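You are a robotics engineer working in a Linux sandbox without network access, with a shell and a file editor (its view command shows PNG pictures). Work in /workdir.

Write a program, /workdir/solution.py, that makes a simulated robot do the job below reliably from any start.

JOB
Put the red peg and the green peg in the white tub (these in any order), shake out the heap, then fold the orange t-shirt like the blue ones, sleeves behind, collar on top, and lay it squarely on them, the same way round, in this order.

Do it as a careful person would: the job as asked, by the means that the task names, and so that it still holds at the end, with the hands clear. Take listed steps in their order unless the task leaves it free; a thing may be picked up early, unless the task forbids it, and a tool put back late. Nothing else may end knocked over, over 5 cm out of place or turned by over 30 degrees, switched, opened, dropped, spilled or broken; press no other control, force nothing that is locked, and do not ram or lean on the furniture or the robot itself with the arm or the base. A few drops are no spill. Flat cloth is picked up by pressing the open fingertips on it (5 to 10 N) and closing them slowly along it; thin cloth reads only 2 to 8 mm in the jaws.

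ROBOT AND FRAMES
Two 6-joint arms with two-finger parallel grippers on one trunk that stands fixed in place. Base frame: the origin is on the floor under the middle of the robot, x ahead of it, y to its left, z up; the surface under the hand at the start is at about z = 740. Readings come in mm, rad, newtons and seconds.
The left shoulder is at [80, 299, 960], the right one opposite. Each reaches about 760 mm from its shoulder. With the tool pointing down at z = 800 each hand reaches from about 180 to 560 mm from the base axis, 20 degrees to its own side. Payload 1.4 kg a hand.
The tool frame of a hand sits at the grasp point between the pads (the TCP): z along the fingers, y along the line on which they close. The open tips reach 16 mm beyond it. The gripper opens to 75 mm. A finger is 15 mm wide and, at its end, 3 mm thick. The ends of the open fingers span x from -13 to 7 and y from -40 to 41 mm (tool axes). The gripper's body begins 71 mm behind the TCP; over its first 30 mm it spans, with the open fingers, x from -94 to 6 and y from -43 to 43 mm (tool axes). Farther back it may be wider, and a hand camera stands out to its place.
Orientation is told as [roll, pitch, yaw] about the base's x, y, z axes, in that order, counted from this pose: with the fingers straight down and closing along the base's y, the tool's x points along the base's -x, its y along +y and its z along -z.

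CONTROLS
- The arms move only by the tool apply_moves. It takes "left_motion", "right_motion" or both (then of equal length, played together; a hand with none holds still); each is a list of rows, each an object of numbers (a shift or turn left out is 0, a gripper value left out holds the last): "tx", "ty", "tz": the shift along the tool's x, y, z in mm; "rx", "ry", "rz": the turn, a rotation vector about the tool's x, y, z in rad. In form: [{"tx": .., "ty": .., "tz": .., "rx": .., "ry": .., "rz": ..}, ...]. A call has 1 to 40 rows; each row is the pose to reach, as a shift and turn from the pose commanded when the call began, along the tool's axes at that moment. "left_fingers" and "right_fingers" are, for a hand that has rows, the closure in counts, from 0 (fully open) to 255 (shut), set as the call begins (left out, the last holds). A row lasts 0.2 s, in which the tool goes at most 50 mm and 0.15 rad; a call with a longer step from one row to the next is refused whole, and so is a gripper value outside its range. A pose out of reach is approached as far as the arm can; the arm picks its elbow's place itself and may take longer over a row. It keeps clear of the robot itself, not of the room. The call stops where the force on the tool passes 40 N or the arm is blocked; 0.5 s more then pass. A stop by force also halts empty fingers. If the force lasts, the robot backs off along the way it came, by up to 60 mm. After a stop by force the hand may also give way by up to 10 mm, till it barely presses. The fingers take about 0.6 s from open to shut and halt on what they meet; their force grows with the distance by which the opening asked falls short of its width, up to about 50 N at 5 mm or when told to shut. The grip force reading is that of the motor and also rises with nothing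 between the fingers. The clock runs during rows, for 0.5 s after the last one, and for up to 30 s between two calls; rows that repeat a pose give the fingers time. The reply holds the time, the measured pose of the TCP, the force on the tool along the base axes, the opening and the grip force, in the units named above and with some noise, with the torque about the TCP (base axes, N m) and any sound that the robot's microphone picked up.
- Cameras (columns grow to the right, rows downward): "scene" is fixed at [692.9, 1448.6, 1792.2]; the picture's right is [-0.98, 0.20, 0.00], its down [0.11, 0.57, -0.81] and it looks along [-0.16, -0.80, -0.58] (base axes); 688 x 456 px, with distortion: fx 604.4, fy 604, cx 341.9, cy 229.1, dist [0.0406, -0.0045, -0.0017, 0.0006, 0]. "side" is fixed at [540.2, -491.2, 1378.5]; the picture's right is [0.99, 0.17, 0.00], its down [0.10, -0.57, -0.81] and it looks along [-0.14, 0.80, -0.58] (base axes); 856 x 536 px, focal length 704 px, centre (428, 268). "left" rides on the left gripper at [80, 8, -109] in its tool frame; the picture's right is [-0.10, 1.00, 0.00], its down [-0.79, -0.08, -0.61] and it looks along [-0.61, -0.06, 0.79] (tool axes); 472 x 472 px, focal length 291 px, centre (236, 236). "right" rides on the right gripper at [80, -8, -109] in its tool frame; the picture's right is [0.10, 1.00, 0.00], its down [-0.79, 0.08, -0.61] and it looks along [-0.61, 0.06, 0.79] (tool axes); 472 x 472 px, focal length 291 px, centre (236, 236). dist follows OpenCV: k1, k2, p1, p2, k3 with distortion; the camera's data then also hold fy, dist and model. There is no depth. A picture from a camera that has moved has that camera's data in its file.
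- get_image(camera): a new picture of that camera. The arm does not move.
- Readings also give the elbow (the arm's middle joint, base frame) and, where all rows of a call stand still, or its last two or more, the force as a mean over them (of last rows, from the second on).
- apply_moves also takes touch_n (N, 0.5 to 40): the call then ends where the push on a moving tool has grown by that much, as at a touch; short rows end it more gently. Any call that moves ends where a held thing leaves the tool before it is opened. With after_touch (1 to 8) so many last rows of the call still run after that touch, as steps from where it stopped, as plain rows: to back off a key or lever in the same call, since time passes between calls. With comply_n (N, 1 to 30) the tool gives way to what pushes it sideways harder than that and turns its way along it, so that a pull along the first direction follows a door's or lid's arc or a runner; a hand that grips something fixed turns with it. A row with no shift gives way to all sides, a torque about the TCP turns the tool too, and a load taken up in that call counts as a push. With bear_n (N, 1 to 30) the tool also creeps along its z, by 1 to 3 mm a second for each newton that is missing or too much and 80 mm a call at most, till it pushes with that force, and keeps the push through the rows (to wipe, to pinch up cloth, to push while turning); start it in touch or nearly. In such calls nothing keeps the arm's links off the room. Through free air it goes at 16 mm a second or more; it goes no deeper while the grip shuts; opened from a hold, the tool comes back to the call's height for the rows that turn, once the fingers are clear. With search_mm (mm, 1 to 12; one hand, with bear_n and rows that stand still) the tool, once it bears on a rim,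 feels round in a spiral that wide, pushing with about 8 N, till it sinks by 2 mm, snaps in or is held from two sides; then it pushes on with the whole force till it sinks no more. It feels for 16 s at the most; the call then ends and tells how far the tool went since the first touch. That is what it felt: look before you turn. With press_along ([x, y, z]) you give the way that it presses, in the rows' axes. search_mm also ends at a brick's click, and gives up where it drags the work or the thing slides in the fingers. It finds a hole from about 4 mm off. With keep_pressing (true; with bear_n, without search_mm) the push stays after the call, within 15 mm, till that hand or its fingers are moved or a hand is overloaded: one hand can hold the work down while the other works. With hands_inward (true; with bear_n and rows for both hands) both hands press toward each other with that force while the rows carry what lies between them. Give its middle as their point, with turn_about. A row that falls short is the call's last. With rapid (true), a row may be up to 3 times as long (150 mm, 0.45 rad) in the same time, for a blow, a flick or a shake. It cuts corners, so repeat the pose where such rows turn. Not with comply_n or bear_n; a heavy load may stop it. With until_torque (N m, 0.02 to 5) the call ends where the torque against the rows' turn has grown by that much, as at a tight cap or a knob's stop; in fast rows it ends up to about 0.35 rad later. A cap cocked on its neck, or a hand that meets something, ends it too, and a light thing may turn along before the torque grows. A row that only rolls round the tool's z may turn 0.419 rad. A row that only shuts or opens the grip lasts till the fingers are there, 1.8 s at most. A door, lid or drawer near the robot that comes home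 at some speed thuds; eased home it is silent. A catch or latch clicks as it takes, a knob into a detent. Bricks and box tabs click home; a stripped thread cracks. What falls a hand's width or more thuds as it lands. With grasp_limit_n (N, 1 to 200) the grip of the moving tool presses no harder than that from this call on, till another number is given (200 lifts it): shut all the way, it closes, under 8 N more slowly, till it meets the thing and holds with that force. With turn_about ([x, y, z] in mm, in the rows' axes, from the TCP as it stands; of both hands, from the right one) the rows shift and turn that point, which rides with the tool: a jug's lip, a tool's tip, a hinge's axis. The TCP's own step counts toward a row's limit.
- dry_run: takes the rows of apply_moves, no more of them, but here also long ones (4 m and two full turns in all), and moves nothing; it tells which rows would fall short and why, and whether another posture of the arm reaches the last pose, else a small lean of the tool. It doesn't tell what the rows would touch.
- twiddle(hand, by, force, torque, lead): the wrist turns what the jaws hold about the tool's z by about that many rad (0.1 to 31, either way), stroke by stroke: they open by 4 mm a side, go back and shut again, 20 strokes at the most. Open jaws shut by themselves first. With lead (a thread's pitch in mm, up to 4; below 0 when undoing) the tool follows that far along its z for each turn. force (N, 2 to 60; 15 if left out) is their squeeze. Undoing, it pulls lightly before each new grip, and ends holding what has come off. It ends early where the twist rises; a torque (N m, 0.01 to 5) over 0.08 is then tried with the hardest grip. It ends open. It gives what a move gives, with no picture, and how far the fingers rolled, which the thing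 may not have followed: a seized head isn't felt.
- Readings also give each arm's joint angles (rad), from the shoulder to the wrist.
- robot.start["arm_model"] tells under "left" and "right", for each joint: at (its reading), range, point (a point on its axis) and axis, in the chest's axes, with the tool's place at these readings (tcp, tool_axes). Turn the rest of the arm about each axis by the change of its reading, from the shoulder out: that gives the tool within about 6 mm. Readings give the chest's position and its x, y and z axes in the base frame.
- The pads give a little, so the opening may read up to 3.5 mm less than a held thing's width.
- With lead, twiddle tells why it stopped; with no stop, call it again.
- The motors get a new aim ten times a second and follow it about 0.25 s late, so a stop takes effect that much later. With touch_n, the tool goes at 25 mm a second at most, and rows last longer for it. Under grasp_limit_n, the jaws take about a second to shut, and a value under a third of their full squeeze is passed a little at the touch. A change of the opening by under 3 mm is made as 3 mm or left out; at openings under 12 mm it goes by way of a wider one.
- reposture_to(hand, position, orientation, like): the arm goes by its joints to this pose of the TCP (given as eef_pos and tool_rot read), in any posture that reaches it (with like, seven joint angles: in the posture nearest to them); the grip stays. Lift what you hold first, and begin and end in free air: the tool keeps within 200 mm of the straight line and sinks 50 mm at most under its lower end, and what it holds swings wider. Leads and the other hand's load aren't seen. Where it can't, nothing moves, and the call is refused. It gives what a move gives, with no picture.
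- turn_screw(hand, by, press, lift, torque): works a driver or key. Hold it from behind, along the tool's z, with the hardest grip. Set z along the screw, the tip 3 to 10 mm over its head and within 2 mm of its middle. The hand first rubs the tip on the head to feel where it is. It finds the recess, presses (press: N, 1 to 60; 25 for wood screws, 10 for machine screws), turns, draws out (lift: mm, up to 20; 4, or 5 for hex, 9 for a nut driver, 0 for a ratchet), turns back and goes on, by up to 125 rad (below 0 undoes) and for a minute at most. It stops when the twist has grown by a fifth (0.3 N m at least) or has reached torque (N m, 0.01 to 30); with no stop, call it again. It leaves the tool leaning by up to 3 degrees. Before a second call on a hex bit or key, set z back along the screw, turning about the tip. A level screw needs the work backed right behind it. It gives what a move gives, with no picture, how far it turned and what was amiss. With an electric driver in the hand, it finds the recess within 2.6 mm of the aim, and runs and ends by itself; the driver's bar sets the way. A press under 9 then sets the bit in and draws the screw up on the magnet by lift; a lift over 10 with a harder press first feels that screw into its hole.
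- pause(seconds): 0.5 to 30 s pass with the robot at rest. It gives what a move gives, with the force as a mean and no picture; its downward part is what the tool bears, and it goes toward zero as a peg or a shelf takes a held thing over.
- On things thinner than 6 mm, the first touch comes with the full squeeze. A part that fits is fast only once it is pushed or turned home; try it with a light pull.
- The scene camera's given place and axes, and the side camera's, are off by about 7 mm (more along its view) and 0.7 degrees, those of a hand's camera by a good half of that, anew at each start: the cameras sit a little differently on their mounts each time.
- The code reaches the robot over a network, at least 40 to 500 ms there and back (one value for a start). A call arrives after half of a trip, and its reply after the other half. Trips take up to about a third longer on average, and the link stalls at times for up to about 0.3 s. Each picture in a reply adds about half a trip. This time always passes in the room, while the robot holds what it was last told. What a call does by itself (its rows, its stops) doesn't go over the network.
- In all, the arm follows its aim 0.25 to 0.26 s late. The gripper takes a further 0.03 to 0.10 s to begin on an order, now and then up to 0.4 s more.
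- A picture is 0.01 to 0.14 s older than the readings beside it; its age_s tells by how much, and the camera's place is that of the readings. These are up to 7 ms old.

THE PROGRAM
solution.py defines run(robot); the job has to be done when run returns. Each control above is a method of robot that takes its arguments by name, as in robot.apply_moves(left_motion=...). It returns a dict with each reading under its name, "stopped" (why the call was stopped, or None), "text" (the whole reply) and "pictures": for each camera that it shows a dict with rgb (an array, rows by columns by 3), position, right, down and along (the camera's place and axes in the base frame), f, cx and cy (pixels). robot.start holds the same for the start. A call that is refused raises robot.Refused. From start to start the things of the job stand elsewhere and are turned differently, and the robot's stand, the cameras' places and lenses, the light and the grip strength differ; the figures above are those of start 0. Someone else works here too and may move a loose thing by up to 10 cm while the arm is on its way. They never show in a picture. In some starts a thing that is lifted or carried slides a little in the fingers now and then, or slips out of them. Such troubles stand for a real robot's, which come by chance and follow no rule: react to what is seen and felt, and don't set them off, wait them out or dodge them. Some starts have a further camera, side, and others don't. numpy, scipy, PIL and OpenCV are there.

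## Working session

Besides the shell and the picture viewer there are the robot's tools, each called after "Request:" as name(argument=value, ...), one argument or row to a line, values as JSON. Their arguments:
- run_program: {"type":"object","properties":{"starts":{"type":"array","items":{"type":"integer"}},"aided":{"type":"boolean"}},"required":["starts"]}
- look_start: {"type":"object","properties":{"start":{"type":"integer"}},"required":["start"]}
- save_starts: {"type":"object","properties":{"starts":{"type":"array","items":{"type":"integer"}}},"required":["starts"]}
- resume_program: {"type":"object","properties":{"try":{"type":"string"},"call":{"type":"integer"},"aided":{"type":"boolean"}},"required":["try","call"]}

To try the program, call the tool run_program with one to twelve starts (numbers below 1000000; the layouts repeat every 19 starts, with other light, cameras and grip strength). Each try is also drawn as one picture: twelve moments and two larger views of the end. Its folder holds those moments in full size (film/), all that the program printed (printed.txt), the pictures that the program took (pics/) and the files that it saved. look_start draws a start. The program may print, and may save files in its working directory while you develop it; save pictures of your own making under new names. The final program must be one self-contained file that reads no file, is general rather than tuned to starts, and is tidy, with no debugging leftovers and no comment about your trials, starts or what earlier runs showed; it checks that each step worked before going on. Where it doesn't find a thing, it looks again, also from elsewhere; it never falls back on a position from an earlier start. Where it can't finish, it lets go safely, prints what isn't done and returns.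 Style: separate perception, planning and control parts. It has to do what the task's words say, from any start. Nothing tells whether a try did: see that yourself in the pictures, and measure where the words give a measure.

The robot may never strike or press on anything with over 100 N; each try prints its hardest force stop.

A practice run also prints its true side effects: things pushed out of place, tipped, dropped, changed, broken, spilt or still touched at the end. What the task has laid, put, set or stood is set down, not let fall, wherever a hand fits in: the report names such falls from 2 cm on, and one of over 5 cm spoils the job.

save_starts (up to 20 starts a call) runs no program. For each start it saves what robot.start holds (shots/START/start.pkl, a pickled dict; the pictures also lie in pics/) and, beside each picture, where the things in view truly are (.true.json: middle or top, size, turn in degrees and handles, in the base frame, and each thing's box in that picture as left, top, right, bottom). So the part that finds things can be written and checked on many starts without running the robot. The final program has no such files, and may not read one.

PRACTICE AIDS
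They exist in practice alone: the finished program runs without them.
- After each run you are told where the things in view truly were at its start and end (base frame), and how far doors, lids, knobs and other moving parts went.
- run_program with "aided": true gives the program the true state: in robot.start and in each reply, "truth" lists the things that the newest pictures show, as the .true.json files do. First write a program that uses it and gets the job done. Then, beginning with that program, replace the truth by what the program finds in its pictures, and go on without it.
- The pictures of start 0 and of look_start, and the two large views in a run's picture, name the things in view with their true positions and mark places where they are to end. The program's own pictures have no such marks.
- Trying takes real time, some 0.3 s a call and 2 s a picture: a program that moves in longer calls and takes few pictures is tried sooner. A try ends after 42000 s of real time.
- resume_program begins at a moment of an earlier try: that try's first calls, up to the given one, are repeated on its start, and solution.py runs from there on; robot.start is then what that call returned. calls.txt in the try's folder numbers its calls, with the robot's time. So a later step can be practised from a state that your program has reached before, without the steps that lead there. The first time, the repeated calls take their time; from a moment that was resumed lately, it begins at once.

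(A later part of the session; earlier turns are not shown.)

Request:
resume_program(
  try="054_start192",
  call=71,
)

```text
start 192: the program ran to its end; ended at 105 s after 1 calls; force stops 0; side effects: child tee is still touched; picture: runs/057_start192/film.png
truly, at the start (base frame, mm): red peg middle [479.0, 268.0, 748.0], turned -103.0 degrees; peg tub top [539.0, 408.0, 744.0], turned -84.0 degrees; green peg middle [537.0, 265.0, 748.0], turned -89.0 degrees; orange t-shirt middle [572.0, -11.0, 769.0], its own corners (two of the hem, then the upper outer ends) [[535.0, 5.0, 741.0], [586.0, 8.0, 741.0], [687.0, 8.0, 741.0], [531.0, -70.0, 741.0]], the middle of its top edge [594.0, -3.0, 789.0], 20% lying open; white tub middle [539.0, 408.0, 763.0], turned -84.0 degrees
truly, at the end (base frame, mm): red peg middle [533.0, 429.0, 752.0], turned -162.0 degrees; peg tub top [538.0, 409.0, 744.0], turned -84.0 degrees; green peg middle [540.0, 398.0, 752.0], turned -170.0 degrees; orange t-shirt middle [389.0, -70.0, 773.0], its own corners (two of the hem, then the upper outer ends) [[357.0, 53.0, 751.0], [420.0, 50.0, 752.0], [418.0, 1.0, 741.0], [353.0, -53.0, 741.0]], the middle of its top edge [433.0, -73.0, 783.0], 23% lying open; folded blue t-shirt middle [464.0, -398.0, 771.0], turned -60.0 degrees; folded blue t-shirt middle [476.0, -403.0, 750.0], turned -62.0 degrees; white tub middle [538.0, 409.0, 763.0], turned -84.0 degrees; blue tray middle [425.0, 355.0, 526.0], turned -90.0 degrees; checked towel middle [737.0, 301.0, 765.0], its own corners [[777.0, 392.0, 741.0], [727.0, 292.0, 741.0], [696.0, 199.0, 741.0], [822.0, 328.0, 741.0]], 23% lying open
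taken
down 105.4 None [374.5, 72.6, 774.5] [0.5, 0.2, 1.6] [-5.0, 0.4, -1.0] 1.1
```

```bash
cd /workdir && cat src/*.py > solution.py; cat src/d_calib.py src/f_cloth.py
```

```text
# ---------------------------------------------------------------- perception: where the hands truly are
FULL_OPENING = 75.0
TIP = vec(1.0, 0.0, 14.5)
TABLE_LIGHT, GRIPPER_TINT = 145.0, vec(0.0, 0.02)
SEEN_TIP, SEEN_TIP_SPAN = vec(6.0, 0.0, 14.5), 78.6
CAMERA_PLACE = {"left": vec(80.8, 6.9, -109.6), "right": vec(80.9, -7.9, -109.2)}
CAMERA_AXES = {hand: Rotation.from_matrix([[-0.0976 * s, 0.9952, 0.0], [-0.7868, -0.0772 * s, -0.6124],
                                           [-0.6094, -0.0596 * s, 0.7906]]).as_matrix() for hand, s in SIDE.items()}


class ArmModel:
    """What lies between an arm's readings and its true pose: joint offsets, a shift and the camera's seat."""

    def __init__(self, hand):
        self.hand = hand
        self.offsets = np.zeros(6)
        self.shift = np.zeros(3)
        self.camera_place = CAMERA_PLACE[hand]
        self.hidden, self.gain, self.cast = None, 1.0, np.zeros(2)

    def pose(self, q):
        tcp, axes = forward(self.hand, q + self.offsets)
        return tcp + self.shift + axes @ TIP, axes

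    def slopes(self, q):
        """How far the fingertips go for each joint's turn."""
        points = self.pose(q[..., None, :] + np.vstack([np.zeros(6), 1e-5 * np.eye(6)]))[0]
        return (points[..., 1:, :] - points[..., :1, :]) * 1e5

    def joints(self, tip, axes):
        return inverse(self.hand, tip - self.shift - axes @ TIP, axes) - self.offsets

    def camera_pose(self, q):
        tcp, axes = forward(self.hand, q + self.offsets)
        return tcp + self.shift + axes @ self.camera_place, CAMERA_AXES[self.hand] @ np.swapaxes(axes, -1, -2)

    def view(self, picture, q):
        view = View(self.hand, picture)
        axes = view.axes.T @ CAMERA_AXES[self.hand]
        exact = inverse(self.hand, view.position - axes @ CAMERA_PLACE[self.hand], axes)
        view.joints = exact if np.abs(exact - q).max() < 0.2 else q
        self.correct(view)
        return view

    def correct(self, view, play=0.0):
        view.position, view.axes = self.camera_pose(view.joints + play)
        if self.hidden is not None:
            view.hidden, view.gain, view.cast = self.hidden, self.gain, self.cast

    def hidden_at(self, opening):
        """What the gripper hides at an opening: its body, and the open fingers moved inward."""
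        hidden = self.hidden & (np.arange(len(self.hidden)) > 325)[:, None]
        for share in np.clip(1 - opening / FULL_OPENING, 0, 1) * vec(0.92, 1.0, 1.08):
            for side, half in ((1, np.s_[:, :236]), (-1, np.s_[:, 236:])):
                shear = np.array([[1, 0.25 * side * share, 26 * side * share], [0, 1, -8 * share]])
                hidden[half] |= cv2.warpAffine(self.hidden[half].astype(np.uint8), shear, hidden[half].shape[::-1]) > 0
        return hidden

    def find_balance(self, views):
        """How dim the camera is shows on the table, and its colour cast on the gripper's grey body."""
        self.gain = max(TABLE_LIGHT / np.median([view.rgb[:165].max(-1) for view in views]), 1.0)
        greys = self.gain * np.array([view.rgb[430:465, 150:330].mean((0, 1)) for view in views])
        self.cast = np.median(log_ratios(greys), 0) - GRIPPER_TINT

    def find_fingers(self, views):
        """The open fingers are what stays dark in all pictures; their tips tell where the camera sits."""
        light = np.percentile([view.rgb.max(-1) for view in views], 75, axis=0)
        level = (np.median(light[170:260, 200:270]) + np.percentile(light[230:300, 90:380], 12)) / 2
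        dark = grow(shrink(light < level, 1), 1)
        dark[:165] = False
        dark[345:] = True
        dark = np.maximum.accumulate(blobs(dark)[0], axis=0)
        self.hidden = grow(dark, 3)
        tips = []
        for column in (110, 270):
            finger = pixels_of(dark[:, column:column + 90])
            top = finger[:, 1].min()
            tips.append((finger[finger[:, 1] <= top + 2, 0].mean() + column, top))
        rays = views[0].local_rays(tips) @ CAMERA_AXES[self.hand]
        rays /= rays[:, 2:]
        place = SEEN_TIP - rays.mean(0) * SEEN_TIP_SPAN / (rays[1, 1] - rays[0, 1])
        if np.linalg.norm(place - CAMERA_PLACE[self.hand]) < 22:
            self.camera_place = place


class Grid:
    """A level raster seen from above: rows run toward the robot, columns to its right."""

    def __init__(self, x_range, y_range, step, z):
        self.step, self.corner = step, vec(x_range[1], y_range[1])
        x, y = np.meshgrid(np.arange(x_range[1], x_range[0], -step), np.arange(y_range[1], y_range[0], -step),
                           indexing="ij")
        self.points = np.stack([x, y, np.full(x.shape, z)], -1).astype(np.float32)
        self.shape = x.shape

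    def to_table(self, pixels):
        return self.corner - np.asarray(pixels, float)[..., ::-1] * self.step

    def to_pixels(self, places):
        return ((self.corner - np.asarray(places, float)[..., :2]) / self.step)[..., ::-1]

    def fill(self, polygon):
        mask = np.zeros(self.shape, np.uint8)
        return cv2.fillPoly(mask, [np.round(self.to_pixels(polygon) * 16).astype(np.int32)], 1, shift=4) > 0

    def read(self, image, places):
        pixels = self.to_pixels(places)
        return ndimage.map_coordinates(np.asarray(image, np.float32), [pixels[..., 1], pixels[..., 0]],
                                       order=1, mode="nearest")


def outline_of(mask):
    contours = cv2.findContours(mask.astype(np.uint8), cv2.RETR_EXTERNAL, cv2.CHAIN_APPROX_NONE)[0]
    return max(contours, key=cv2.contourArea)[:, 0].astype(float)


def whole_things(view, mask, z, areas):
    """Convex outlines, on the level z, of the parts of a mask that show whole and have an area in the range."""
    rim = grow(view.hidden, 2)
    rim[:2] = rim[-2:] = rim[:, :2] = rim[:, -2:] = True
    found = []
    for part in blobs(shrink(grow(mask, 2), 2) & ~view.hidden, 15):
        hull = cv2.convexHull(view.on_level(outline_of(part), z)[:, :2].astype(np.float32))[:, 0]
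        x, y = hull.mean(0)
        if not (part & rim).any() and areas[0] < cv2.contourArea(hull) < areas[1] and 170 < x < 760 and abs(y) < 620:
            found.append(hull)
    return found


class Calibration:
    """Fits both arm models so that all hand pictures agree, first on the things, then on the table's grain."""

    OFFSET_SPREAD = vec(0.004, 0.003, 0.003, 0.06, 0.06, 0.06)
    PLAY_SPREAD = vec(0.003, 0.0015, 0.0015, 0.003, 0.003, 0.003)
    TIP_SPREAD = 6.0
    PATCH = 20

    def __init__(self, models, views):
        self.models, self.views = models, views
        self.play = np.zeros((len(views), 6))
        self.grid = Grid((150, 820), (-560, 450), 2.0, TABLE_Z)

    def run(self):
        """Returns the share of grain patches that agree in the end."""
        for hand, model in self.models.items():
            own = [view for view in self.views if view.camera == hand]
            model.find_balance(own)
            model.find_fingers(own)
        self.place_views()
        things = []
        for _ in range(2):
            things = self.thing_pairs()
            self.adjust(things)
        agree = 0.0
        for reach in (14, 7, 4):
            grain = self.grain_pairs(reach)
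            errors = self.adjust(things + grain)[len(things):]
            agree = float(np.mean(errors < 2.0)) if grain else 0.0
        return agree

    def place_views(self):
        for view, play in zip(self.views, self.play):
            self.models[view.camera].correct(view, play)

    def ray(self, index, point):
        return self.views[index].axes @ (point - self.views[index].position)

    def thing_pairs(self):
        seen = {}
        for index, view in enumerate(self.views):
            colours = view.colours()
            heap = grow(shrink((colours.orange | colours.yellow) & (colours.light > 50), 2), 2)
            kinds = ((colours.red, 10, (500, 4000), 3), (colours.green, 10, (500, 4000), 3),
                     (heap, 35, (15e3, 9e4), 12), (colours.blue, 32, (3e4, 9e4), 8))
            for kind, (mask, height, areas, spread) in enumerate(kinds):
                for hull in whole_things(view, mask, TABLE_Z + height, areas)[:1]:
                    point = vec(*cv2.minAreaRect(hull)[0], TABLE_Z + height)
                    seen.setdefault((kind, point[2], spread), []).append((index, self.ray(index, point)))
        return [(a, b, ray_a, ray_b, z, np.eye(2) / (spread * np.sqrt(len(sights))))
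                for (_, z, spread), sights in seen.items() for a, ray_a in sights for b, ray_b in sights if a < b]

    def grain(self, view):
        colours, points = view.colours(), self.grid.points
        bare = shrink(grow(colours.wood, 1) & ~view.hidden & (colours.light < 250), 5)
        away = points - view.position
        sharp = (away ** 2).sum(-1) / np.abs(away[..., 2]) < 4.0 * view.focal[0]
        weight = ((view.sample(bare, points) > 0.99) & sharp).astype(np.float32)

        def smooth(image, along, across):
            spread = {"ksize": (0, 0), "sigmaX": along, "sigmaY": across}
            return cv2.GaussianBlur(image * weight, **spread) / (cv2.GaussianBlur(weight, **spread) + 1e-4)

        shade = view.sample(np.log(view.rgb.mean(-1) + 5), points)
        detail = smooth(shade, 1.5, 1.0) - smooth(shade, 7, 7)
        return np.clip(detail - 0.8 * smooth(detail, 10, 0.3), -0.025, 0.025) * weight, weight > 0

    def grain_pairs(self, reach):
        grains = [self.grain(view) for view in self.views]
        half, wide = self.PATCH, self.PATCH + reach
        pairs = []
        for row in range(wide, self.grid.shape[0] - wide, 28):
            for col in range(wide, self.grid.shape[1] - wide, 28):
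                patch = np.s_[row - half:row + half + 1, col - half:col + half + 1]
                window = np.s_[row - wide:row + wide + 1, col - wide:col + wide + 1]
                seeing = [i for i, (_, valid) in enumerate(grains) if valid[patch].mean() > 0.8]
                for a, b in itertools.combinations(seeing, 2):
                    peak = self.peak(cv2.matchTemplate(grains[b][0][window], grains[a][0][patch], cv2.TM_CCORR_NORMED))
                    if peak:
                        point = self.grid.points[row, col]
                        match = point - self.grid.step * vec(*(peak[0] - reach), 0)
                        pairs.append((a, b, self.ray(a, point), self.ray(b, match), TABLE_Z, peak[1]))
        return pairs

    @staticmethod
    def peak(scores):
        """The place of a clear best score, and a weight matrix from how sharp it is."""
        _, best, _, (j, i) = cv2.minMaxLoc(scores)
        if best < 0.55 or min(i, j) == 0 or max(i, j) == len(scores) - 1:
            return None
        s = scores[i - 1:i + 2, j - 1:j + 2].astype(float)
        mixed = (s[0, 2] + s[2, 0] - s[0, 0] - s[2, 2]) / 4
        curve = np.array([[2 * best - s[0, 1] - s[2, 1], mixed], [mixed, 2 * best - s[1, 0] - s[1, 2]]])
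        if np.linalg.det(curve) < 1e-7:
            return None
        place = vec(i, j) + np.linalg.solve(curve, vec(s[2, 1] - s[0, 1], s[1, 2] - s[1, 0]) / 2)
        return place, np.linalg.cholesky(curve / (1.02 - best)).T

    def adjust(self, pairs):
        """Robust least squares over the models and each picture's joint play; returns each pair's error."""
        if not pairs:
            return np.zeros(0)
        first, second, rays_a, rays_b, levels, weights = (np.array(column) for column in zip(*pairs))
        size = 18 + self.play.size
        for _ in range(8):
            poses = [self.nudged_poses(index) for index in range(len(self.views))]
            places, frames = np.array([p for p, _ in poses]), np.array([a for _, a in poses])
            a, height_a = self.landing(places[first], frames[first], rays_a, levels)
            b, height_b = self.landing(places[second], frames[second], rays_b, levels)
            height = height_a[:, :1] + height_b[:, :1]
            # Misses are scaled by the cameras' height, or shrinking the whole scene would lessen them.
            by_a = (a - b[:, :1]) * (height / (height_a + height_b[:, :1]))[..., None] @ weights.transpose(0, 2, 1)
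            by_b = (a[:, :1] - b) * (height / (height_a[:, :1] + height_b))[..., None] @ weights.transpose(0, 2, 1)
            miss = by_a[:, 0]
            errors = np.linalg.norm(miss, axis=1)
            scaled = errors / max(2 * np.percentile(errors, 35), 1.0)
            trust = 1 / np.sqrt(1 + scaled ** 2) / (1 + (scaled / 4) ** 2)
            slopes = np.zeros((len(pairs), size, 2))
            each = np.arange(len(pairs))[:, None]
            start = np.array([9 * HANDS.index(view.camera) for view in self.views])
            for index, nudged in ((first, by_a), (second, by_b)):
                slope = (nudged[:, 1:] - nudged[:, :1]) * 1e5 * trust[:, None, None]
                slopes[each, start[index, None] + np.arange(9)] += slope
                slopes[each, 18 + 6 * index[:, None] + np.arange(6)] += slope[:, :6]
            prior_slopes, prior_miss = self.priors(size)
            slopes = np.vstack([slopes.transpose(0, 2, 1).reshape(-1, size), prior_slopes])
            miss = np.r_[(miss * trust[:, None]).ravel(), prior_miss]
            step = -np.linalg.solve(slopes.T @ slopes, slopes.T @ miss)
            for model, change in zip(self.models.values(), step[:18].reshape(2, 9)):
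                model.offsets, model.shift = model.offsets + change[:6], model.shift + change[6:]
            self.play += step[18:].reshape(-1, 6)
        self.place_views()
        return errors

    def nudged_poses(self, index):
        view = self.views[index]
        nudges = np.vstack([np.zeros(9), 1e-5 * np.eye(9)])
        places, frames = self.models[view.camera].camera_pose(view.joints + self.play[index] + nudges[:, :6])
        return places + nudges[:, 6:], frames

    @staticmethod
    def landing(places, frames, rays, levels):
        ways = np.einsum("mi,mnij->mnj", rays, frames)
        heights = places[..., 2] - levels[:, None]
        return places[..., :2] - ways[..., :2] * (heights / ways[..., 2])[..., None], heights

    def priors(self, size):
        slopes, miss = np.zeros((size, size)), np.zeros(size)
        for at, (hand, model) in zip((0, 9), self.models.items()):
            slopes[at:at + 6, at:at + 6] = np.diag(1 / self.OFFSET_SPREAD)
            miss[at:at + 6] = model.offsets / self.OFFSET_SPREAD
            working = vec(420, 230 * SIDE[hand], 850)
            q = inverse(hand, working, TOOL_DOWN) + model.offsets
            tcp = forward(hand, q)[0]
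            lever = (forward(hand, q + 1e-5 * np.eye(6))[0] - tcp).T * 1e5
            slopes[at + 6:at + 9, at:at + 9] = np.c_[lever, np.eye(3)] / self.TIP_SPREAD
            miss[at + 6:at + 9] = (tcp + model.shift - working) / self.TIP_SPREAD
        slopes[18:, 18:] = np.diag(np.tile(1 / self.PLAY_SPREAD, len(self.views)))
        miss[18:] = (self.play / self.PLAY_SPREAD).ravel()
        return slopes, miss


# ---------------------------------------------------------------- perception: outlines of garments
PILE_Z = TABLE_Z + 42
COLLAR_RISE, ROUNDED_SIDES = 22.0, 14.0


class Frame:
    """Axes on the table: u across a garment, v from its collar toward its other end."""

    def __init__(self, origin, angle):
        self.origin, self.angle, self.axes = origin, angle, flat_turn(angle)
        self.collar_heading = angle - np.pi / 2

    def place(self, uv):
        return self.origin + np.asarray(uv, float) @ self.axes.T

    def local(self, places):
        return (places - self.origin) @ self.axes


class Patch(Frame):
    """A rectangle, with its origin in the middle."""

    def __init__(self, middle, angle, size):
        super().__init__(middle, angle)
        self.middle, self.size = middle, size

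    def corners(self):
        return self.place(self.size / 2 * np.array(list(itertools.product((-1, 1), repeat=2))))

    def outside(self, places):
        """How far places lie beyond its sides; negative inside."""
        return (np.abs(self.local(places)) - self.size / 2).max(-1)


class Cloth:
    """A garment from above. A place counts as covered where no picture shows anything else there."""

    def __init__(self, views, blue=False, z=TABLE_Z + 5):
        self.grid = grid = Grid((120, 900), (-640, 500), 2.0, z)
        self.views, self.z = views, z
        marks = np.zeros((*grid.shape, 4), bool)
        for view in views:
            colours = view.colours()
            fabric = colours.blue if blue else colours.orange | colours.yellow
            foreign = ~fabric & (colours.rg < -0.04) & (colours.light > 45)
            gripper = grow(view.hidden, 14) & grow(colours.light < 75, 3)
            layers = np.dstack([fabric, ~fabric & colours.clear & ~gripper, colours.yellow, foreign & ~gripper])
            marks |= view.sample(layers & ~view.hidden[..., None], grid.points) > 0.5
        shown, bare, printed, foreign = np.moveaxis(marks, -1, 0)
        parts = blobs(shrink(grow(shrink(shown & ~bare, 1), 3), 2), 1000)
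        if not parts:
            raise Trouble("the blue pile is not in view" if blue else "the orange t-shirt is not in view")
        self.outline = grid.to_table(outline_of(parts[0]))
        self.mask = grid.fill(self.outline)
        self.soft = blur(self.mask, 2)
        self.area = self.mask.sum() * grid.step ** 2
        self.places = grid.to_table(pixels_of(self.mask))
        self.middle = self.places.mean(0)
        self.outline_seen = float(grid.read(grow(bare, 3), self.outline).mean())
        prints = blobs(grow(printed & shrink(self.mask, 2), 4), 250)
        self.print_place = grid.to_table(pixels_of(prints[0] & printed).mean(0)) if prints else None
        self.near_things = grow(shrink(foreign & ~self.mask, 2), 22)

    def covers(self, places):
        return self.grid.read(self.mask, places) > 0.5

    def is_clear(self, places):
        """Whether pinches there keep off other things."""
        return self.grid.read(self.near_things, places) < 0.5

    def extent(self, frame, u):
        """Where the cloth begins and ends along a line of the frame."""
        across, along = frame.local(self.places).T
        along = along[np.abs(across - u) < 6]
        return (along.min(), along.max()) if len(along) else (0.0, 0.0)

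    def tip_at(self, place):
        """A place on the outline, with the heading in which the cloth sticks out there."""
        return Spot(place, heading_of(place - self.places[np.linalg.norm(self.places - place, axis=1) < 45].mean(0)))

    def farthest_from(self, place):
        return self.tip_at(self.outline[np.linalg.norm(self.outline - place, axis=1).argmax()])

    def corners(self):
        """The outline's corners, each with the share of its surroundings that is cloth; the sharpest first."""
        shares = self.grid.read((blur(self.mask, 5) + blur(self.mask, 12)) / 2, self.outline)
        found = []
        while shares.min() < 0.43:
            place = self.outline[shares.argmin()]
            found.append((self.tip_at(place), float(shares.min())))
            shares[np.linalg.norm(self.outline - place, axis=1) < 50] = 1
        return found

    def near_side(self):
        """The straight line that fits the side toward the robot: a place on it and the heading into the cloth."""
        headings = np.radians(np.arange(-30.0, 31.0, 2.0))
        ways = np.stack([np.cos(headings), np.sin(headings)])
        levels = np.percentile(self.places[::7] @ ways, 2.5, axis=0) - 5
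        best = (self.middle @ ways - levels).argmin()
        return Spot(ways[:, best] * levels[best], headings[best])


class Box(Patch):
    """The rectangle along the sides of a folded garment."""

    def __init__(self, cloth, collar_heading):
        angles = collar_heading + np.pi / 2 + np.radians(np.arange(-30.0, 30.1, 0.5))
        turned = cloth.outline @ flat_turn(angles)
        low, high = np.percentile(turned, [8, 92], axis=1)
        inside = np.minimum(np.abs(turned - low[:, None]), np.abs(turned - high[:, None])).min(-1)
        best = np.minimum(inside, 12).mean(1).argmin()
        low[best, 1] = np.percentile(turned[best, :, 1], 1.5)
        super().__init__(flat_turn(angles[best]) @ (low[best] + high[best]) / 2, angles[best], high[best] - low[best])
        self.overhang = self.outside(cloth.outline).max()
        self.filled = cloth.area / self.size.prod()


def find_pile(views):
    """The pile's top. Its collar end is the one that the neckline and the sloping shoulders leave emptier."""
    try:
        cloth = Cloth(views, blue=True, z=PILE_Z - 6)
    except Trouble:
        return None
    _, (width, length), degrees = cv2.minAreaRect(cloth.outline.astype(np.float32))
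    box = Box(cloth, np.radians(degrees + 90 * (length > width)))
    if cloth.outline_seen < 0.85 or box.size.min() < 140 or box.size.max() > 290:
        return None
    v = box.local(cloth.places)[:, 1]
    if (v < v.min() + 16).sum() > (v > v.max() - 16).sum():
        box = Box(cloth, box.collar_heading + np.pi)
    return Patch(box.place((0, -COLLAR_RISE / 2)), box.angle, box.size + (ROUNDED_SIDES, COLLAR_RISE - 4))
```

```bash
cd /workdir && cat src/g_shirt.py; cat dev/off.py dev/t92.py dev/t96.py dev/t85.py
```

```text
# ---------------------------------------------------------------- perception: how the shirt lies
# The pattern of the flat shirt: u runs across it from its middle, v from the collar to the hem.
HALF_PATTERN = np.array([(0, 12), (54, 0), (68, 12), (139, 45), (243, 122), (192, 195), (155, 182), (152, 425)], float)
PATTERN = np.vstack([HALF_PATTERN, HALF_PATTERN[:0:-1] * (-1, 1)])
CUFF, HEM, SLEEVE_TOP = HALF_PATTERN[4], HALF_PATTERN[7], vec(182, 77)
PATTERN_MIDDLE, PRINT_PLACE = vec(0, 205), vec(0, 186)
PATTERN_GRID = Grid((-400, 400), (-200, 600), 2.0, 0.0)
PATTERN_MASK = PATTERN_GRID.fill(PATTERN)
PATTERN_DEPTH = 2 * (ndimage.distance_transform_edt(PATTERN_MASK) - ndimage.distance_transform_edt(~PATTERN_MASK))
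PATTERN_POINTS = PATTERN_GRID.to_table(pixels_of(PATTERN_MASK[::5, ::5]) * 5)
PATTERN_RIM = PATTERN_GRID.to_table(outline_of(PATTERN_MASK))


class Layout(Frame):
    """The pattern on the table, folded once: what would lie before the crease is turned over it."""

    def __init__(self, origin, angle, crease, misfit):
        super().__init__(origin, angle)
        self.crease, self.misfit, self.is_known = crease, misfit, misfit < 0.25

    def beyond(self, place):
        return (place - self.crease.middle) @ toward(self.crease.heading)

    def mirrored(self, place):
        return place - 2 * self.beyond(place) * toward(self.crease.heading)

    def place_folded(self, uv):
        place = self.place(uv)
        return place if self.beyond(place) > 0 else self.mirrored(place)

    def part_at(self, place):
        """The point of the pattern's rim that lies at a place on the outline, and whether it lies there alone."""
        layers = self.local(np.array([place, self.mirrored(place)]))
        depths = PATTERN_GRID.read(PATTERN_DEPTH, layers)
        uv = layers[depths.argmax()]
        alone = depths.max() < 45 and (depths.min() < -25 or self.beyond(place) < 40)
        return PATTERN_RIM[np.linalg.norm(PATTERN_RIM - uv, axis=1).argmin()], alone

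    def front_up(self, cloth):
        """Whether the front of the part that is not turned over looks up."""
        return (cloth.print_place is not None) == (self.beyond(self.place(PRINT_PLACE)) > 0)


def near_side(frame):
    """The sign of u on the side toward the robot."""
    return -1 if frame.axes[0, 0] > 0 else 1


def align(cloth, frame):
    """The frame in which the flat pattern follows the outline and the print best, leaving out the near sleeve."""
    u, v = frame.local(cloth.outline[::3]).T
    outline = cloth.outline[::3][(near_side(frame) * u < 110) | (v > 260)]

    def misses(change):
        rim = PATTERN_GRID.read(PATTERN_DEPTH, moved(change).local(outline))
        return np.r_[rim, [moved(change).local(cloth.print_place)[0]] * 30]

    def moved(change):
        angle = frame.angle + change[2] / 200
        return Frame(frame.place(PATTERN_MIDDLE) + change[:2] - flat_turn(angle) @ PATTERN_MIDDLE, angle)

    change = np.zeros(3)
    for scale in np.linspace(25, 5, 20):
        miss = misses(change)
        trust = 1 / np.sqrt(1 + (miss / scale) ** 2)
        slopes = np.stack([misses(change + step) - misses(change - step) for step in 2 * np.eye(3)], 1) / 4
        change -= np.linalg.lstsq(slopes * trust[:, None], miss * trust, rcond=None)[0]
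    return moved(change)


def open_frame(cloth, layout):
    """The shirt's frame if it lies open and front up, with one side toward the robot."""
    if cloth.print_place is None or layout.misfit > 0.3:
        return None
    frame = align(cloth, layout)
    body = PATTERN_POINTS[np.abs(PATTERN_POINTS[:, 0]) < 125]
    top, bottom = cloth.extent(frame, 85 * near_side(frame))
    stray = PATTERN_GRID.read(PATTERN_DEPTH, frame.local(cloth.places)) < -20
    marks = [(-85, 44), (-50, 28), (0, 40), (50, 28), (85, 44), (132 * near_side(frame), bottom - 24)]
    checks = (abs(frame.axes[0, 0]) > 0.7, cloth.covers(frame.place(body)).mean() > 0.88, stray.mean() < 0.04,
              np.linalg.norm((frame.local(cloth.print_place) - PRINT_PLACE) / (28, 55)) < 1, 365 < bottom - top < 425,
              cloth.covers(frame.place(marks)).all())
    return frame if all(checks) else None


def seams(cloth, places):
    """How much a raster of places on the cloth looks like thin dark lines, from -1 to 1."""
    points = np.dstack([places, np.full(places.shape[:2], cloth.z)])
    lines, sights = np.zeros((2, *places.shape[:2]))
    for view in cloth.views:
        inside = shrink(view.sample(view.colours().orange & ~view.hidden, points) > 0.5, 2)
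        shade = view.sample(np.log(view.rgb[..., 1] + 4.0), points) * inside
        wide, narrow = (blur(shade, sigma) / (blur(inside, sigma) + 1e-4) for sigma in (2.0, 0.8))
        lines += np.clip((wide - narrow) / 0.02, -1, 1) * inside
        sights += inside
    return blur(lines / np.maximum(sights, 1), 0.7)


def find_collar(cloth, box):
    """How far the U of the collar's seam lies beside the middle of a box's end, and how clearly it shows."""
    step = 1.5
    u, v = np.arange(-105, 105, step), np.arange(-15, 85, step)
    lines = seams(cloth, box.place(np.dstack(np.meshgrid(u, v - box.size[1] / 2))))
    across = np.arange(-51, 51.1, step)
    found = []
    for depth, slope in itertools.product(range(10, 42, 2), np.linspace(-0.25, 0.25, 11)):
        kernel = np.zeros((42, len(across)), np.float32)
        rise = depth * (0.7 * (across / 51) ** 2 + 0.3 * (across / 51) ** 4) + slope * across
        kernel[np.round(38 - rise / step).astype(int), np.arange(len(across))] = 1 / len(across)
        scores = cv2.filter2D(lines, -1, kernel, anchor=(len(across) // 2, 38), borderType=cv2.BORDER_CONSTANT)
        _, clarity, _, (column, _) = cv2.minMaxLoc(scores[v > 30])
        found.append((clarity - 0.3 * abs(slope), u[column]))
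    return max(found)[::-1]


def neat_strip(cloth, collar_heading):
    """The shirt's box if it lies straight and front up, with both sides tucked behind."""
    box = Box(cloth, collar_heading)
    if cloth.print_place is None:
        return None
    off = box.local(cloth.print_place) + (0, box.size[1] / 2) - PRINT_PLACE
    checks = (150 < box.size[0] < 200, 400 < box.size[1] < 455, box.filled > 0.88, box.overhang < 22,
              np.all(np.abs(off) < 28), abs(find_collar(cloth, box)[0]) < 15)
    return box if all(checks) else None


def packet_flaws(cloth, pile):
    """The ways in which the folded shirt differs from the pile's, each as a share of what is still neat."""
    box, uv = Box(cloth, pile.collar_heading), pile.local(cloth.outline)
    low, high = np.percentile(uv, [1, 99], axis=0)
    off_middle, clarity = find_collar(cloth, box)
    return {"edges": np.abs(np.r_[-low, high] - np.tile(pile.size / 2, 2)).max() / 25,
            "size": np.abs(high - low - pile.size).max() / 25,
            "outline": box.overhang / 15,
            "corners": (1 - cloth.area / np.prod(high - low)) / 0.16,
            "middle": abs(off_middle) / 21,
            "front": 0.3 / max(clarity, 0.1) + (cloth.print_place is None)}


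def packet_top(view, pile):
    """The level of the folded shirt's highest part, in a picture taken from beside it at about that level."""
    for part in blobs(shrink(view.colours().orange & ~view.hidden, 1), 300)[:1]:
        x, y, z = (view.local_rays(pixels_of(part)) @ view.axes).T
        return view.position[2] + np.linalg.norm(pile.middle - view.position[:2]) * (z / np.hypot(x, y)).max()
    return np.inf


class FoldedShapes:
    """The outlines that one fold gives the pattern, as coarse rasters along (s) and across (t) the crease."""

    STEP, SLEEVE_WEIGHT, SURPLUS_WEIGHT = 10.0, 0.3, 2.0
    S, T = np.arange(-300.0, 301.0, STEP), np.arange(STEP / 2, 540.0, STEP)
    ANGLES, DEPTHS = np.radians(np.arange(0.0, 360.0, 6.0)), np.arange(0.0, 271.0, STEP)
    SHIFTS = np.arange(-70.0, 71.0, STEP)

    def __init__(self):
        sleeves = np.abs(PATTERN_GRID.points[..., 0]) > HEM[0]
        images = blur(PATTERN_MASK, 2), blur((PATTERN_DEPTH > 8) * np.where(sleeves, self.SLEEVE_WEIGHT, 1), 2)
        across = np.arange(-self.T[-1] - self.DEPTHS[-1], self.T[-1] + 1, self.STEP)
        raster = np.stack(np.meshgrid(across, self.S, indexing="ij"), -1)
        rows = [np.searchsorted(across, side * self.T - self.DEPTHS[:, None] - 1) for side in (1, -1)]
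        kernels, totals = [], []
        for angle in self.ANGLES:
            uv = PATTERN_MIDDLE + raster @ flat_turn(angle).T
            covers, weights = (np.maximum(*PATTERN_GRID.read(image, uv)[rows, :]) for image in images)
            kernels.append(weights + self.SURPLUS_WEIGHT * covers)
            totals.append(weights.sum((1, 2)))
        self.totals = np.ravel(totals)
        self.kernels = np.reshape(kernels, (len(self.totals), -1))
        prints = (PRINT_PLACE - PATTERN_MIDDLE) @ flat_turn(self.ANGLES)
        self.print_t = np.abs(prints[:, :1] + self.DEPTHS).ravel()
        self.print_s = np.repeat(prints[:, 1], len(self.DEPTHS))

    def fit(self, cloth):
        """The layout that explains the cloth best; its misfit is the share of the area that stays unexplained."""
        crease = cloth.near_side()
        axes = flat_turn(crease.heading)
        start = crease.middle + axes[:, 1] * ((cloth.middle - crease.middle) @ axes[:, 1])
        shift, t, s = np.meshgrid(self.SHIFTS, self.T, self.S, indexing="ij")
        seen = cloth.grid.read(cloth.soft, start + np.stack([t, s + shift], -1) @ axes.T).reshape(len(shift), -1)
        misfit = (self.totals[:, None] - self.kernels @ seen.T) * self.STEP ** 2 / cloth.area + self.SURPLUS_WEIGHT
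        if cloth.print_place is not None:
            t, s = (cloth.print_place - start) @ axes
            off = np.hypot(self.print_t[:, None] - t, self.print_s[:, None] + self.SHIFTS - s)
            misfit += np.clip(off - 25, 0, 80) / 300
        i, j, k = np.unravel_index(misfit.argmin(), (len(self.ANGLES), len(self.DEPTHS), len(self.SHIFTS)))
        angle = crease.heading - self.ANGLES[i]
        middle = start + axes @ (self.DEPTHS[j], self.SHIFTS[k])
        return Layout(middle - flat_turn(angle) @ PATTERN_MIDDLE, angle, crease, float(misfit.min()))
# offline access to any try from its pictures alone
import sys,glob,json,os,pickle
from multiprocessing import Pool
SRC=os.environ.get('SRC')
exec(open(SRC).read() if SRC else ''.join(open(f).read() for f in sorted(glob.glob('/workdir/src/*.py'))))
class Try:
    def __init__(s,d,gain=1.0,cache=True):
        s.d=d if '/' in d else '/workdir/runs/'+d;s.name=os.path.basename(s.d);s.models={h:ArmModel(h) for h in HANDS};s.gain=gain
        s.fs=[f for f in sorted(glob.glob(s.d+'/pics/*.json'),key=lambda f:(int(os.path.basename(f).split('_')[0]),f)) if f.endswith(('_left.json','_right.json'))]
        c='/tmp/cal_%s_%s.pkl'%(s.name,os.environ.get('TAG','a'))
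        if cache and os.path.exists(c):
            for h,m in pickle.load(open(c,'rb')).items(): s.models[h].__dict__.update(m)
        else:
            s.agree=Calibration(s.models,[s.view(f) for f in s.fs[:16]]).run()
            if cache: pickle.dump({h:m.__dict__ for h,m in s.models.items()},open(c,'wb'))
    def rgb(s,f):
        p=f[:-4]+'png';im=cv2.imread(p if os.path.exists(p) else p.replace('/runs/','/keep/').replace('/pics/','/'))[...,::-1]
        return im if s.gain==1 else np.clip(im*s.gain+0.5,0,255).astype(np.uint8)
    def view(s,f,opening=None):
        h=f.split('_')[-1][:-5];p=json.load(open(f));p['rgb']=s.rgb(f)
        v=View(h,p);ax=v.axes.T@CAMERA_AXES[h];v=s.models[h].view(p,inverse(h,v.position-ax@CAMERA_PLACE[h],ax))
        if opening is not None: v.hidden=s.models[h].hidden_at(opening)
        return v
    def at(s,n,opening=None): return s.view([f for f in s.fs if int(os.path.basename(f).split('_')[0])==n][0],opening)
def mont(ims,C,size=None,lab=None):
    ims=[cv2.resize(np.ascontiguousarray(i),size,interpolation=cv2.INTER_AREA) if size else i.copy() for i in ims]
    for i,l in zip(ims,lab or []): cv2.putText(i,l,(4,18),0,.55,(255,255,255),2)
    while len(ims)%C: ims.append(ims[0]*0)
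    cv2.imwrite('/workdir/view/a.png',np.vstack([np.hstack(ims[i:i+C]) for i in range(0,len(ims),C)]))
import sys,glob,os,cv2,numpy as np
name=sys.argv[1];a,b=int(sys.argv[2]),int(sys.argv[3])
fs=sorted(glob.glob('/workdir/keep/%s/*.png'%name),key=lambda f:int(os.path.basename(f).split('_')[0]))
fs=[f for f in fs if a<=int(os.path.basename(f).split('_')[0])<=b and (len(sys.argv)<5 or sys.argv[4] in os.path.basename(f))]
ims=[]
for f in fs:
    im=cv2.resize(cv2.imread(f),(400,400));cv2.putText(im,os.path.basename(f)[:-4],(4,18),0,.6,(255,255,255),2);ims.append(im)
C=4
while len(ims)%C: ims.append(ims[0]*0)
cv2.imwrite('/workdir/view/a.png',np.vstack([np.hstack(ims[i:i+C]) for i in range(0,len(ims),C)]))
# all surveys of a try, with the reason why it did not count as open
exec(open('/workdir/dev/off.py').read())
t=Try(sys.argv[1]);shapes=FoldedShapes()
print({h:(m.offsets.round(3),m.shift.round(1),m.camera_place.round(1),round(m.gain,2),m.cast.round(3)) for h,m in t.models.items()})
num=lambda f:int(os.path.basename(f).split('_')[0])
ims=[];lab=[]
g=Grid((200,760),(-340,340),3.4,745.)
for a,b in zip(t.fs[16:],t.fs[17:]):
    if 'left' in os.path.basename(a) and 'right' in os.path.basename(b) and num(b)==num(a)+1:
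        V=[t.view(a,75),t.view(b,75)]
        try: c=Cloth(V)
        except Trouble: continue
        L=shapes.fit(c);why=''
        if c.print_place is not None and L.misfit<=0.3:
            frame=align(c,L);body = PATTERN_POINTS[np.abs(PATTERN_POINTS[:, 0]) < 125]
            top, bottom = c.extent(frame, 85 * near_side(frame))
            stray = PATTERN_GRID.read(PATTERN_DEPTH, frame.local(c.places)) < -20
            marks = [(-85, 44), (-50, 28), (0, 40), (50, 28), (85, 44), (132 * near_side(frame), bottom - 24)]
            ch = (abs(frame.axes[0, 0]) > 0.7, c.covers(frame.place(body)).mean() > 0.88, stray.mean() < 0.04,
              np.linalg.norm((frame.local(c.print_place) - PRINT_PLACE) / (28, 55)) < 1, 365 < bottom - top < 425,c.covers(frame.place(marks)).all())
            why=''.join(k for k,x in zip('absplm',ch) if not x) or 'OK'
        im=V[0].sample(V[0].rgb*V[0].gain,g.points);m=(V[0].sample(V[0].hidden,g.points)>.1);im[m]=V[1].sample(V[1].rgb*V[1].gain,g.points)[m]
        ims.append(np.clip(im,0,255)[...,::-1].astype(np.uint8));lab.append('%d %.2f %s'%(num(a),L.misfit,why))
mont(ims,9,None,lab)
# camera statistics over all starts seen
exec(open('/workdir/dev/off.py').read())
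R={};F={}
for d in sorted(glob.glob('/workdir/keep/*'))+sorted(glob.glob('/workdir/shots/*/pics')):
    n=int(d.split('start')[-1]) if 'start' in d else int(d.split('/')[-2])
    for h in HANDS:
        f=d+'/000_%s.png'%h
        if not os.path.exists(f): continue
        im=cv2.imread(f)[...,::-1].astype(np.float32);s=blur(im,1);rg,gb=np.moveaxis(log_ratios(s),-1,0);cast=log_ratios(im[354:420,120:360].mean((0,1)))-GRIPPER_TINT
        w=(rg-cast[0]>.05)&(rg-cast[0]<.4)&(gb-cast[1]>.11)&(gb-cast[1]<.55);w[300:]=0;w=shrink(w,3)
        g=im.mean(-1);noise=np.median(np.abs(im-blur(im,1.5))[354:420,120:360])*1.48
        e=np.hypot(*np.gradient(blur(g,0.6)));e2=np.hypot(*np.gradient(blur(g,2.5)))
        R[n,h[0]]=[np.median(im[...,0][w]),*cast,np.median(rg[w])-cast[0],np.median(gb[w])-cast[1],noise,np.percentile(e,99.8)/np.percentile(e2,99.8),im[354:420,120:360].mean()/np.median(g[w])];F[n,h[0]]=f
K=list(R);V=np.array([R[k] for k in K]);print(len(K));show=[]
for i,name in enumerate('level cast_rg cast_gb wood_rg wood_gb noise sharp body'.split()):
    o=np.argsort(V[:,i]);f=lambda js:' '.join('%d%s:%.3g'%(*K[j],V[j,i]) for j in js)
    print(name,'med %.3g'%np.median(V[:,i]),'| low',f(o[:9 if i==0 else 4]),'| high',f(o[::-1][:4]));show+=[(K[o[0]],name+'-'),(K[o[-1]],name+'+')]
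show=[s for s in show if s[1] not in('noise-','sharp+')]
mont([cv2.imread(F[k]) for k,_ in show],5,(300,300),['%d%s %s'%(*k,l) for k,l in show])
```

```bash
cd /workdir && ls keep/054_start194 | wc -l; ls keep/054_start194 | head -150 | tr '\n' ' '; ls keep | tr '\n' ' '; ls shots | wc -l; nproc; free -g; df -h /workdir | tail -1
```

```text
424
000_left.png 000_right.png 000_scene.png 000_side.png 004_left.png 005_right.png 007_left.png 008_right.png 011_left.png 012_right.png 014_left.png 015_right.png 017_left.png 018_right.png 020_left.png 021_right.png 024_left.png 025_right.png 028_left.png 030_left.png 036_left.png 042_left.png 044_left.png 047_left.png 049_left.png 050_right.png 051_scene.png 053_left.png 055_left.png 058_left.png 060_left.png 062_left.png 070_left.png 076_left.png 078_left.png 080_left.png 083_left.png 084_right.png 085_scene.png 087_left.png 089_left.png 092_left.png 094_left.png 096_left.png 1005_left.png 1006_right.png 1013_left.png 1014_right.png 1022_left.png 1023_right.png 1030_left.png 1031_right.png 1038_left.png 1039_right.png 103_left.png 1046_left.png 1047_right.png 1054_left.png 1055_right.png 1063_left.png 1064_right.png 106_left.png 1072_right.png 1074_left.png 1075_right.png 1082_left.png 1083_right.png 1090_left.png 1091_right.png 1098_left.png 1099_right.png 1107_left.png 1108_right.png 1110_right.png 1112_left.png 1119_left.png 1120_right.png 1127_left.png 1128_right.png 1132_left.png 1139_left.png 113_left.png 1140_right.png 1147_left.png 1148_right.png 1154_left.png 1155_right.png 115_left.png 1166_left.png 1167_right.png 1174_left.png 1175_right.png 1182_left.png 1183_right.png 118_left.png 1190_left.png 1191_right.png 1197_left.png 1198_right.png 119_right.png 1202_left.png 1209_left.png 1210_right.png 1212_right.png 1214_left.png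 1216_right.png 1218_right.png 121_left.png 1226_left.png 1227_right.png 122_scene.png 1234_left.png 1235_right.png 1239_right.png 1246_left.png 1247_right.png 124_left.png 1254_left.png 1255_right.png 1262_left.png 1263_right.png 126_left.png 1270_left.png 1271_right.png 1273_right.png 1275_left.png 1278_right.png 1280_right.png 1286_left.png 1287_right.png 1289_right.png 1291_left.png 1293_right.png 1295_right.png 1302_left.png 1303_right.png 1309_left.png 1310_right.png 1314_left.png 1321_left.png 1322_right.png 1329_left.png 1330_right.png 1332_right.png 1334_left.png 1336_right.png 1338_right.png 133_left.png 1344_left.png 1345_right.png 036_start106 036_start76 036_start78 036_start79 036_start80 036_start83 036_start86 036_start87 036_start88 036_start89 036_start94 036_start96 037_start76 038_start76 039_start76 040_start102 040_start107 040_start115 040_start125 040_start81 040_start82 040_start84 040_start85 040_start90 040_start91 040_start92 040_start93 041_start133 041_start134 041_start135 041_start136 041_start137 041_start138 041_start140 041_start143 041_start144 041_start145 041_start148 041_start151 042_start139 042_start141 042_start142 042_start146 042_start147 042_start149 042_start150 042_start153 042_start154 042_start159 042_start163 042_start164 043_start165 043_start166 043_start167 043_start168 043_start169 043_start170 043_start171 043_start172 043_start173 043_start174 043_start175 043_start176 044_start177 044_start178 044_start179 044_start180 044_start181 044_start182 044_start183 044_start184 044_start185 044_start186 044_start187 044_start188 053_start1001 053_start1020 053_start1031 053_start1050 053_start1055 053_start1061 053_start1072 053_start1082 053_start1102 053_start1141 053_start1159 053_start187 054_start189 054_start190 054_start191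 054_start192 054_start193 054_start194 054_start195 054_start196 054_start197 054_start198 054_start199 054_start200 180
2
               total        used        free      shared  buff/cache   available
Mem:               3           0           3           0           0           3
Swap:              0           0           0
/dev/vda        252G   12G   70G  15% /
```

```bash
cd /workdir && python3 dev/t92.py 054_start194 0 62 left && cp view/a.png view/b.png && python3 dev/t92.py 054_start194 1005 1047
```

```text
(no output)
```

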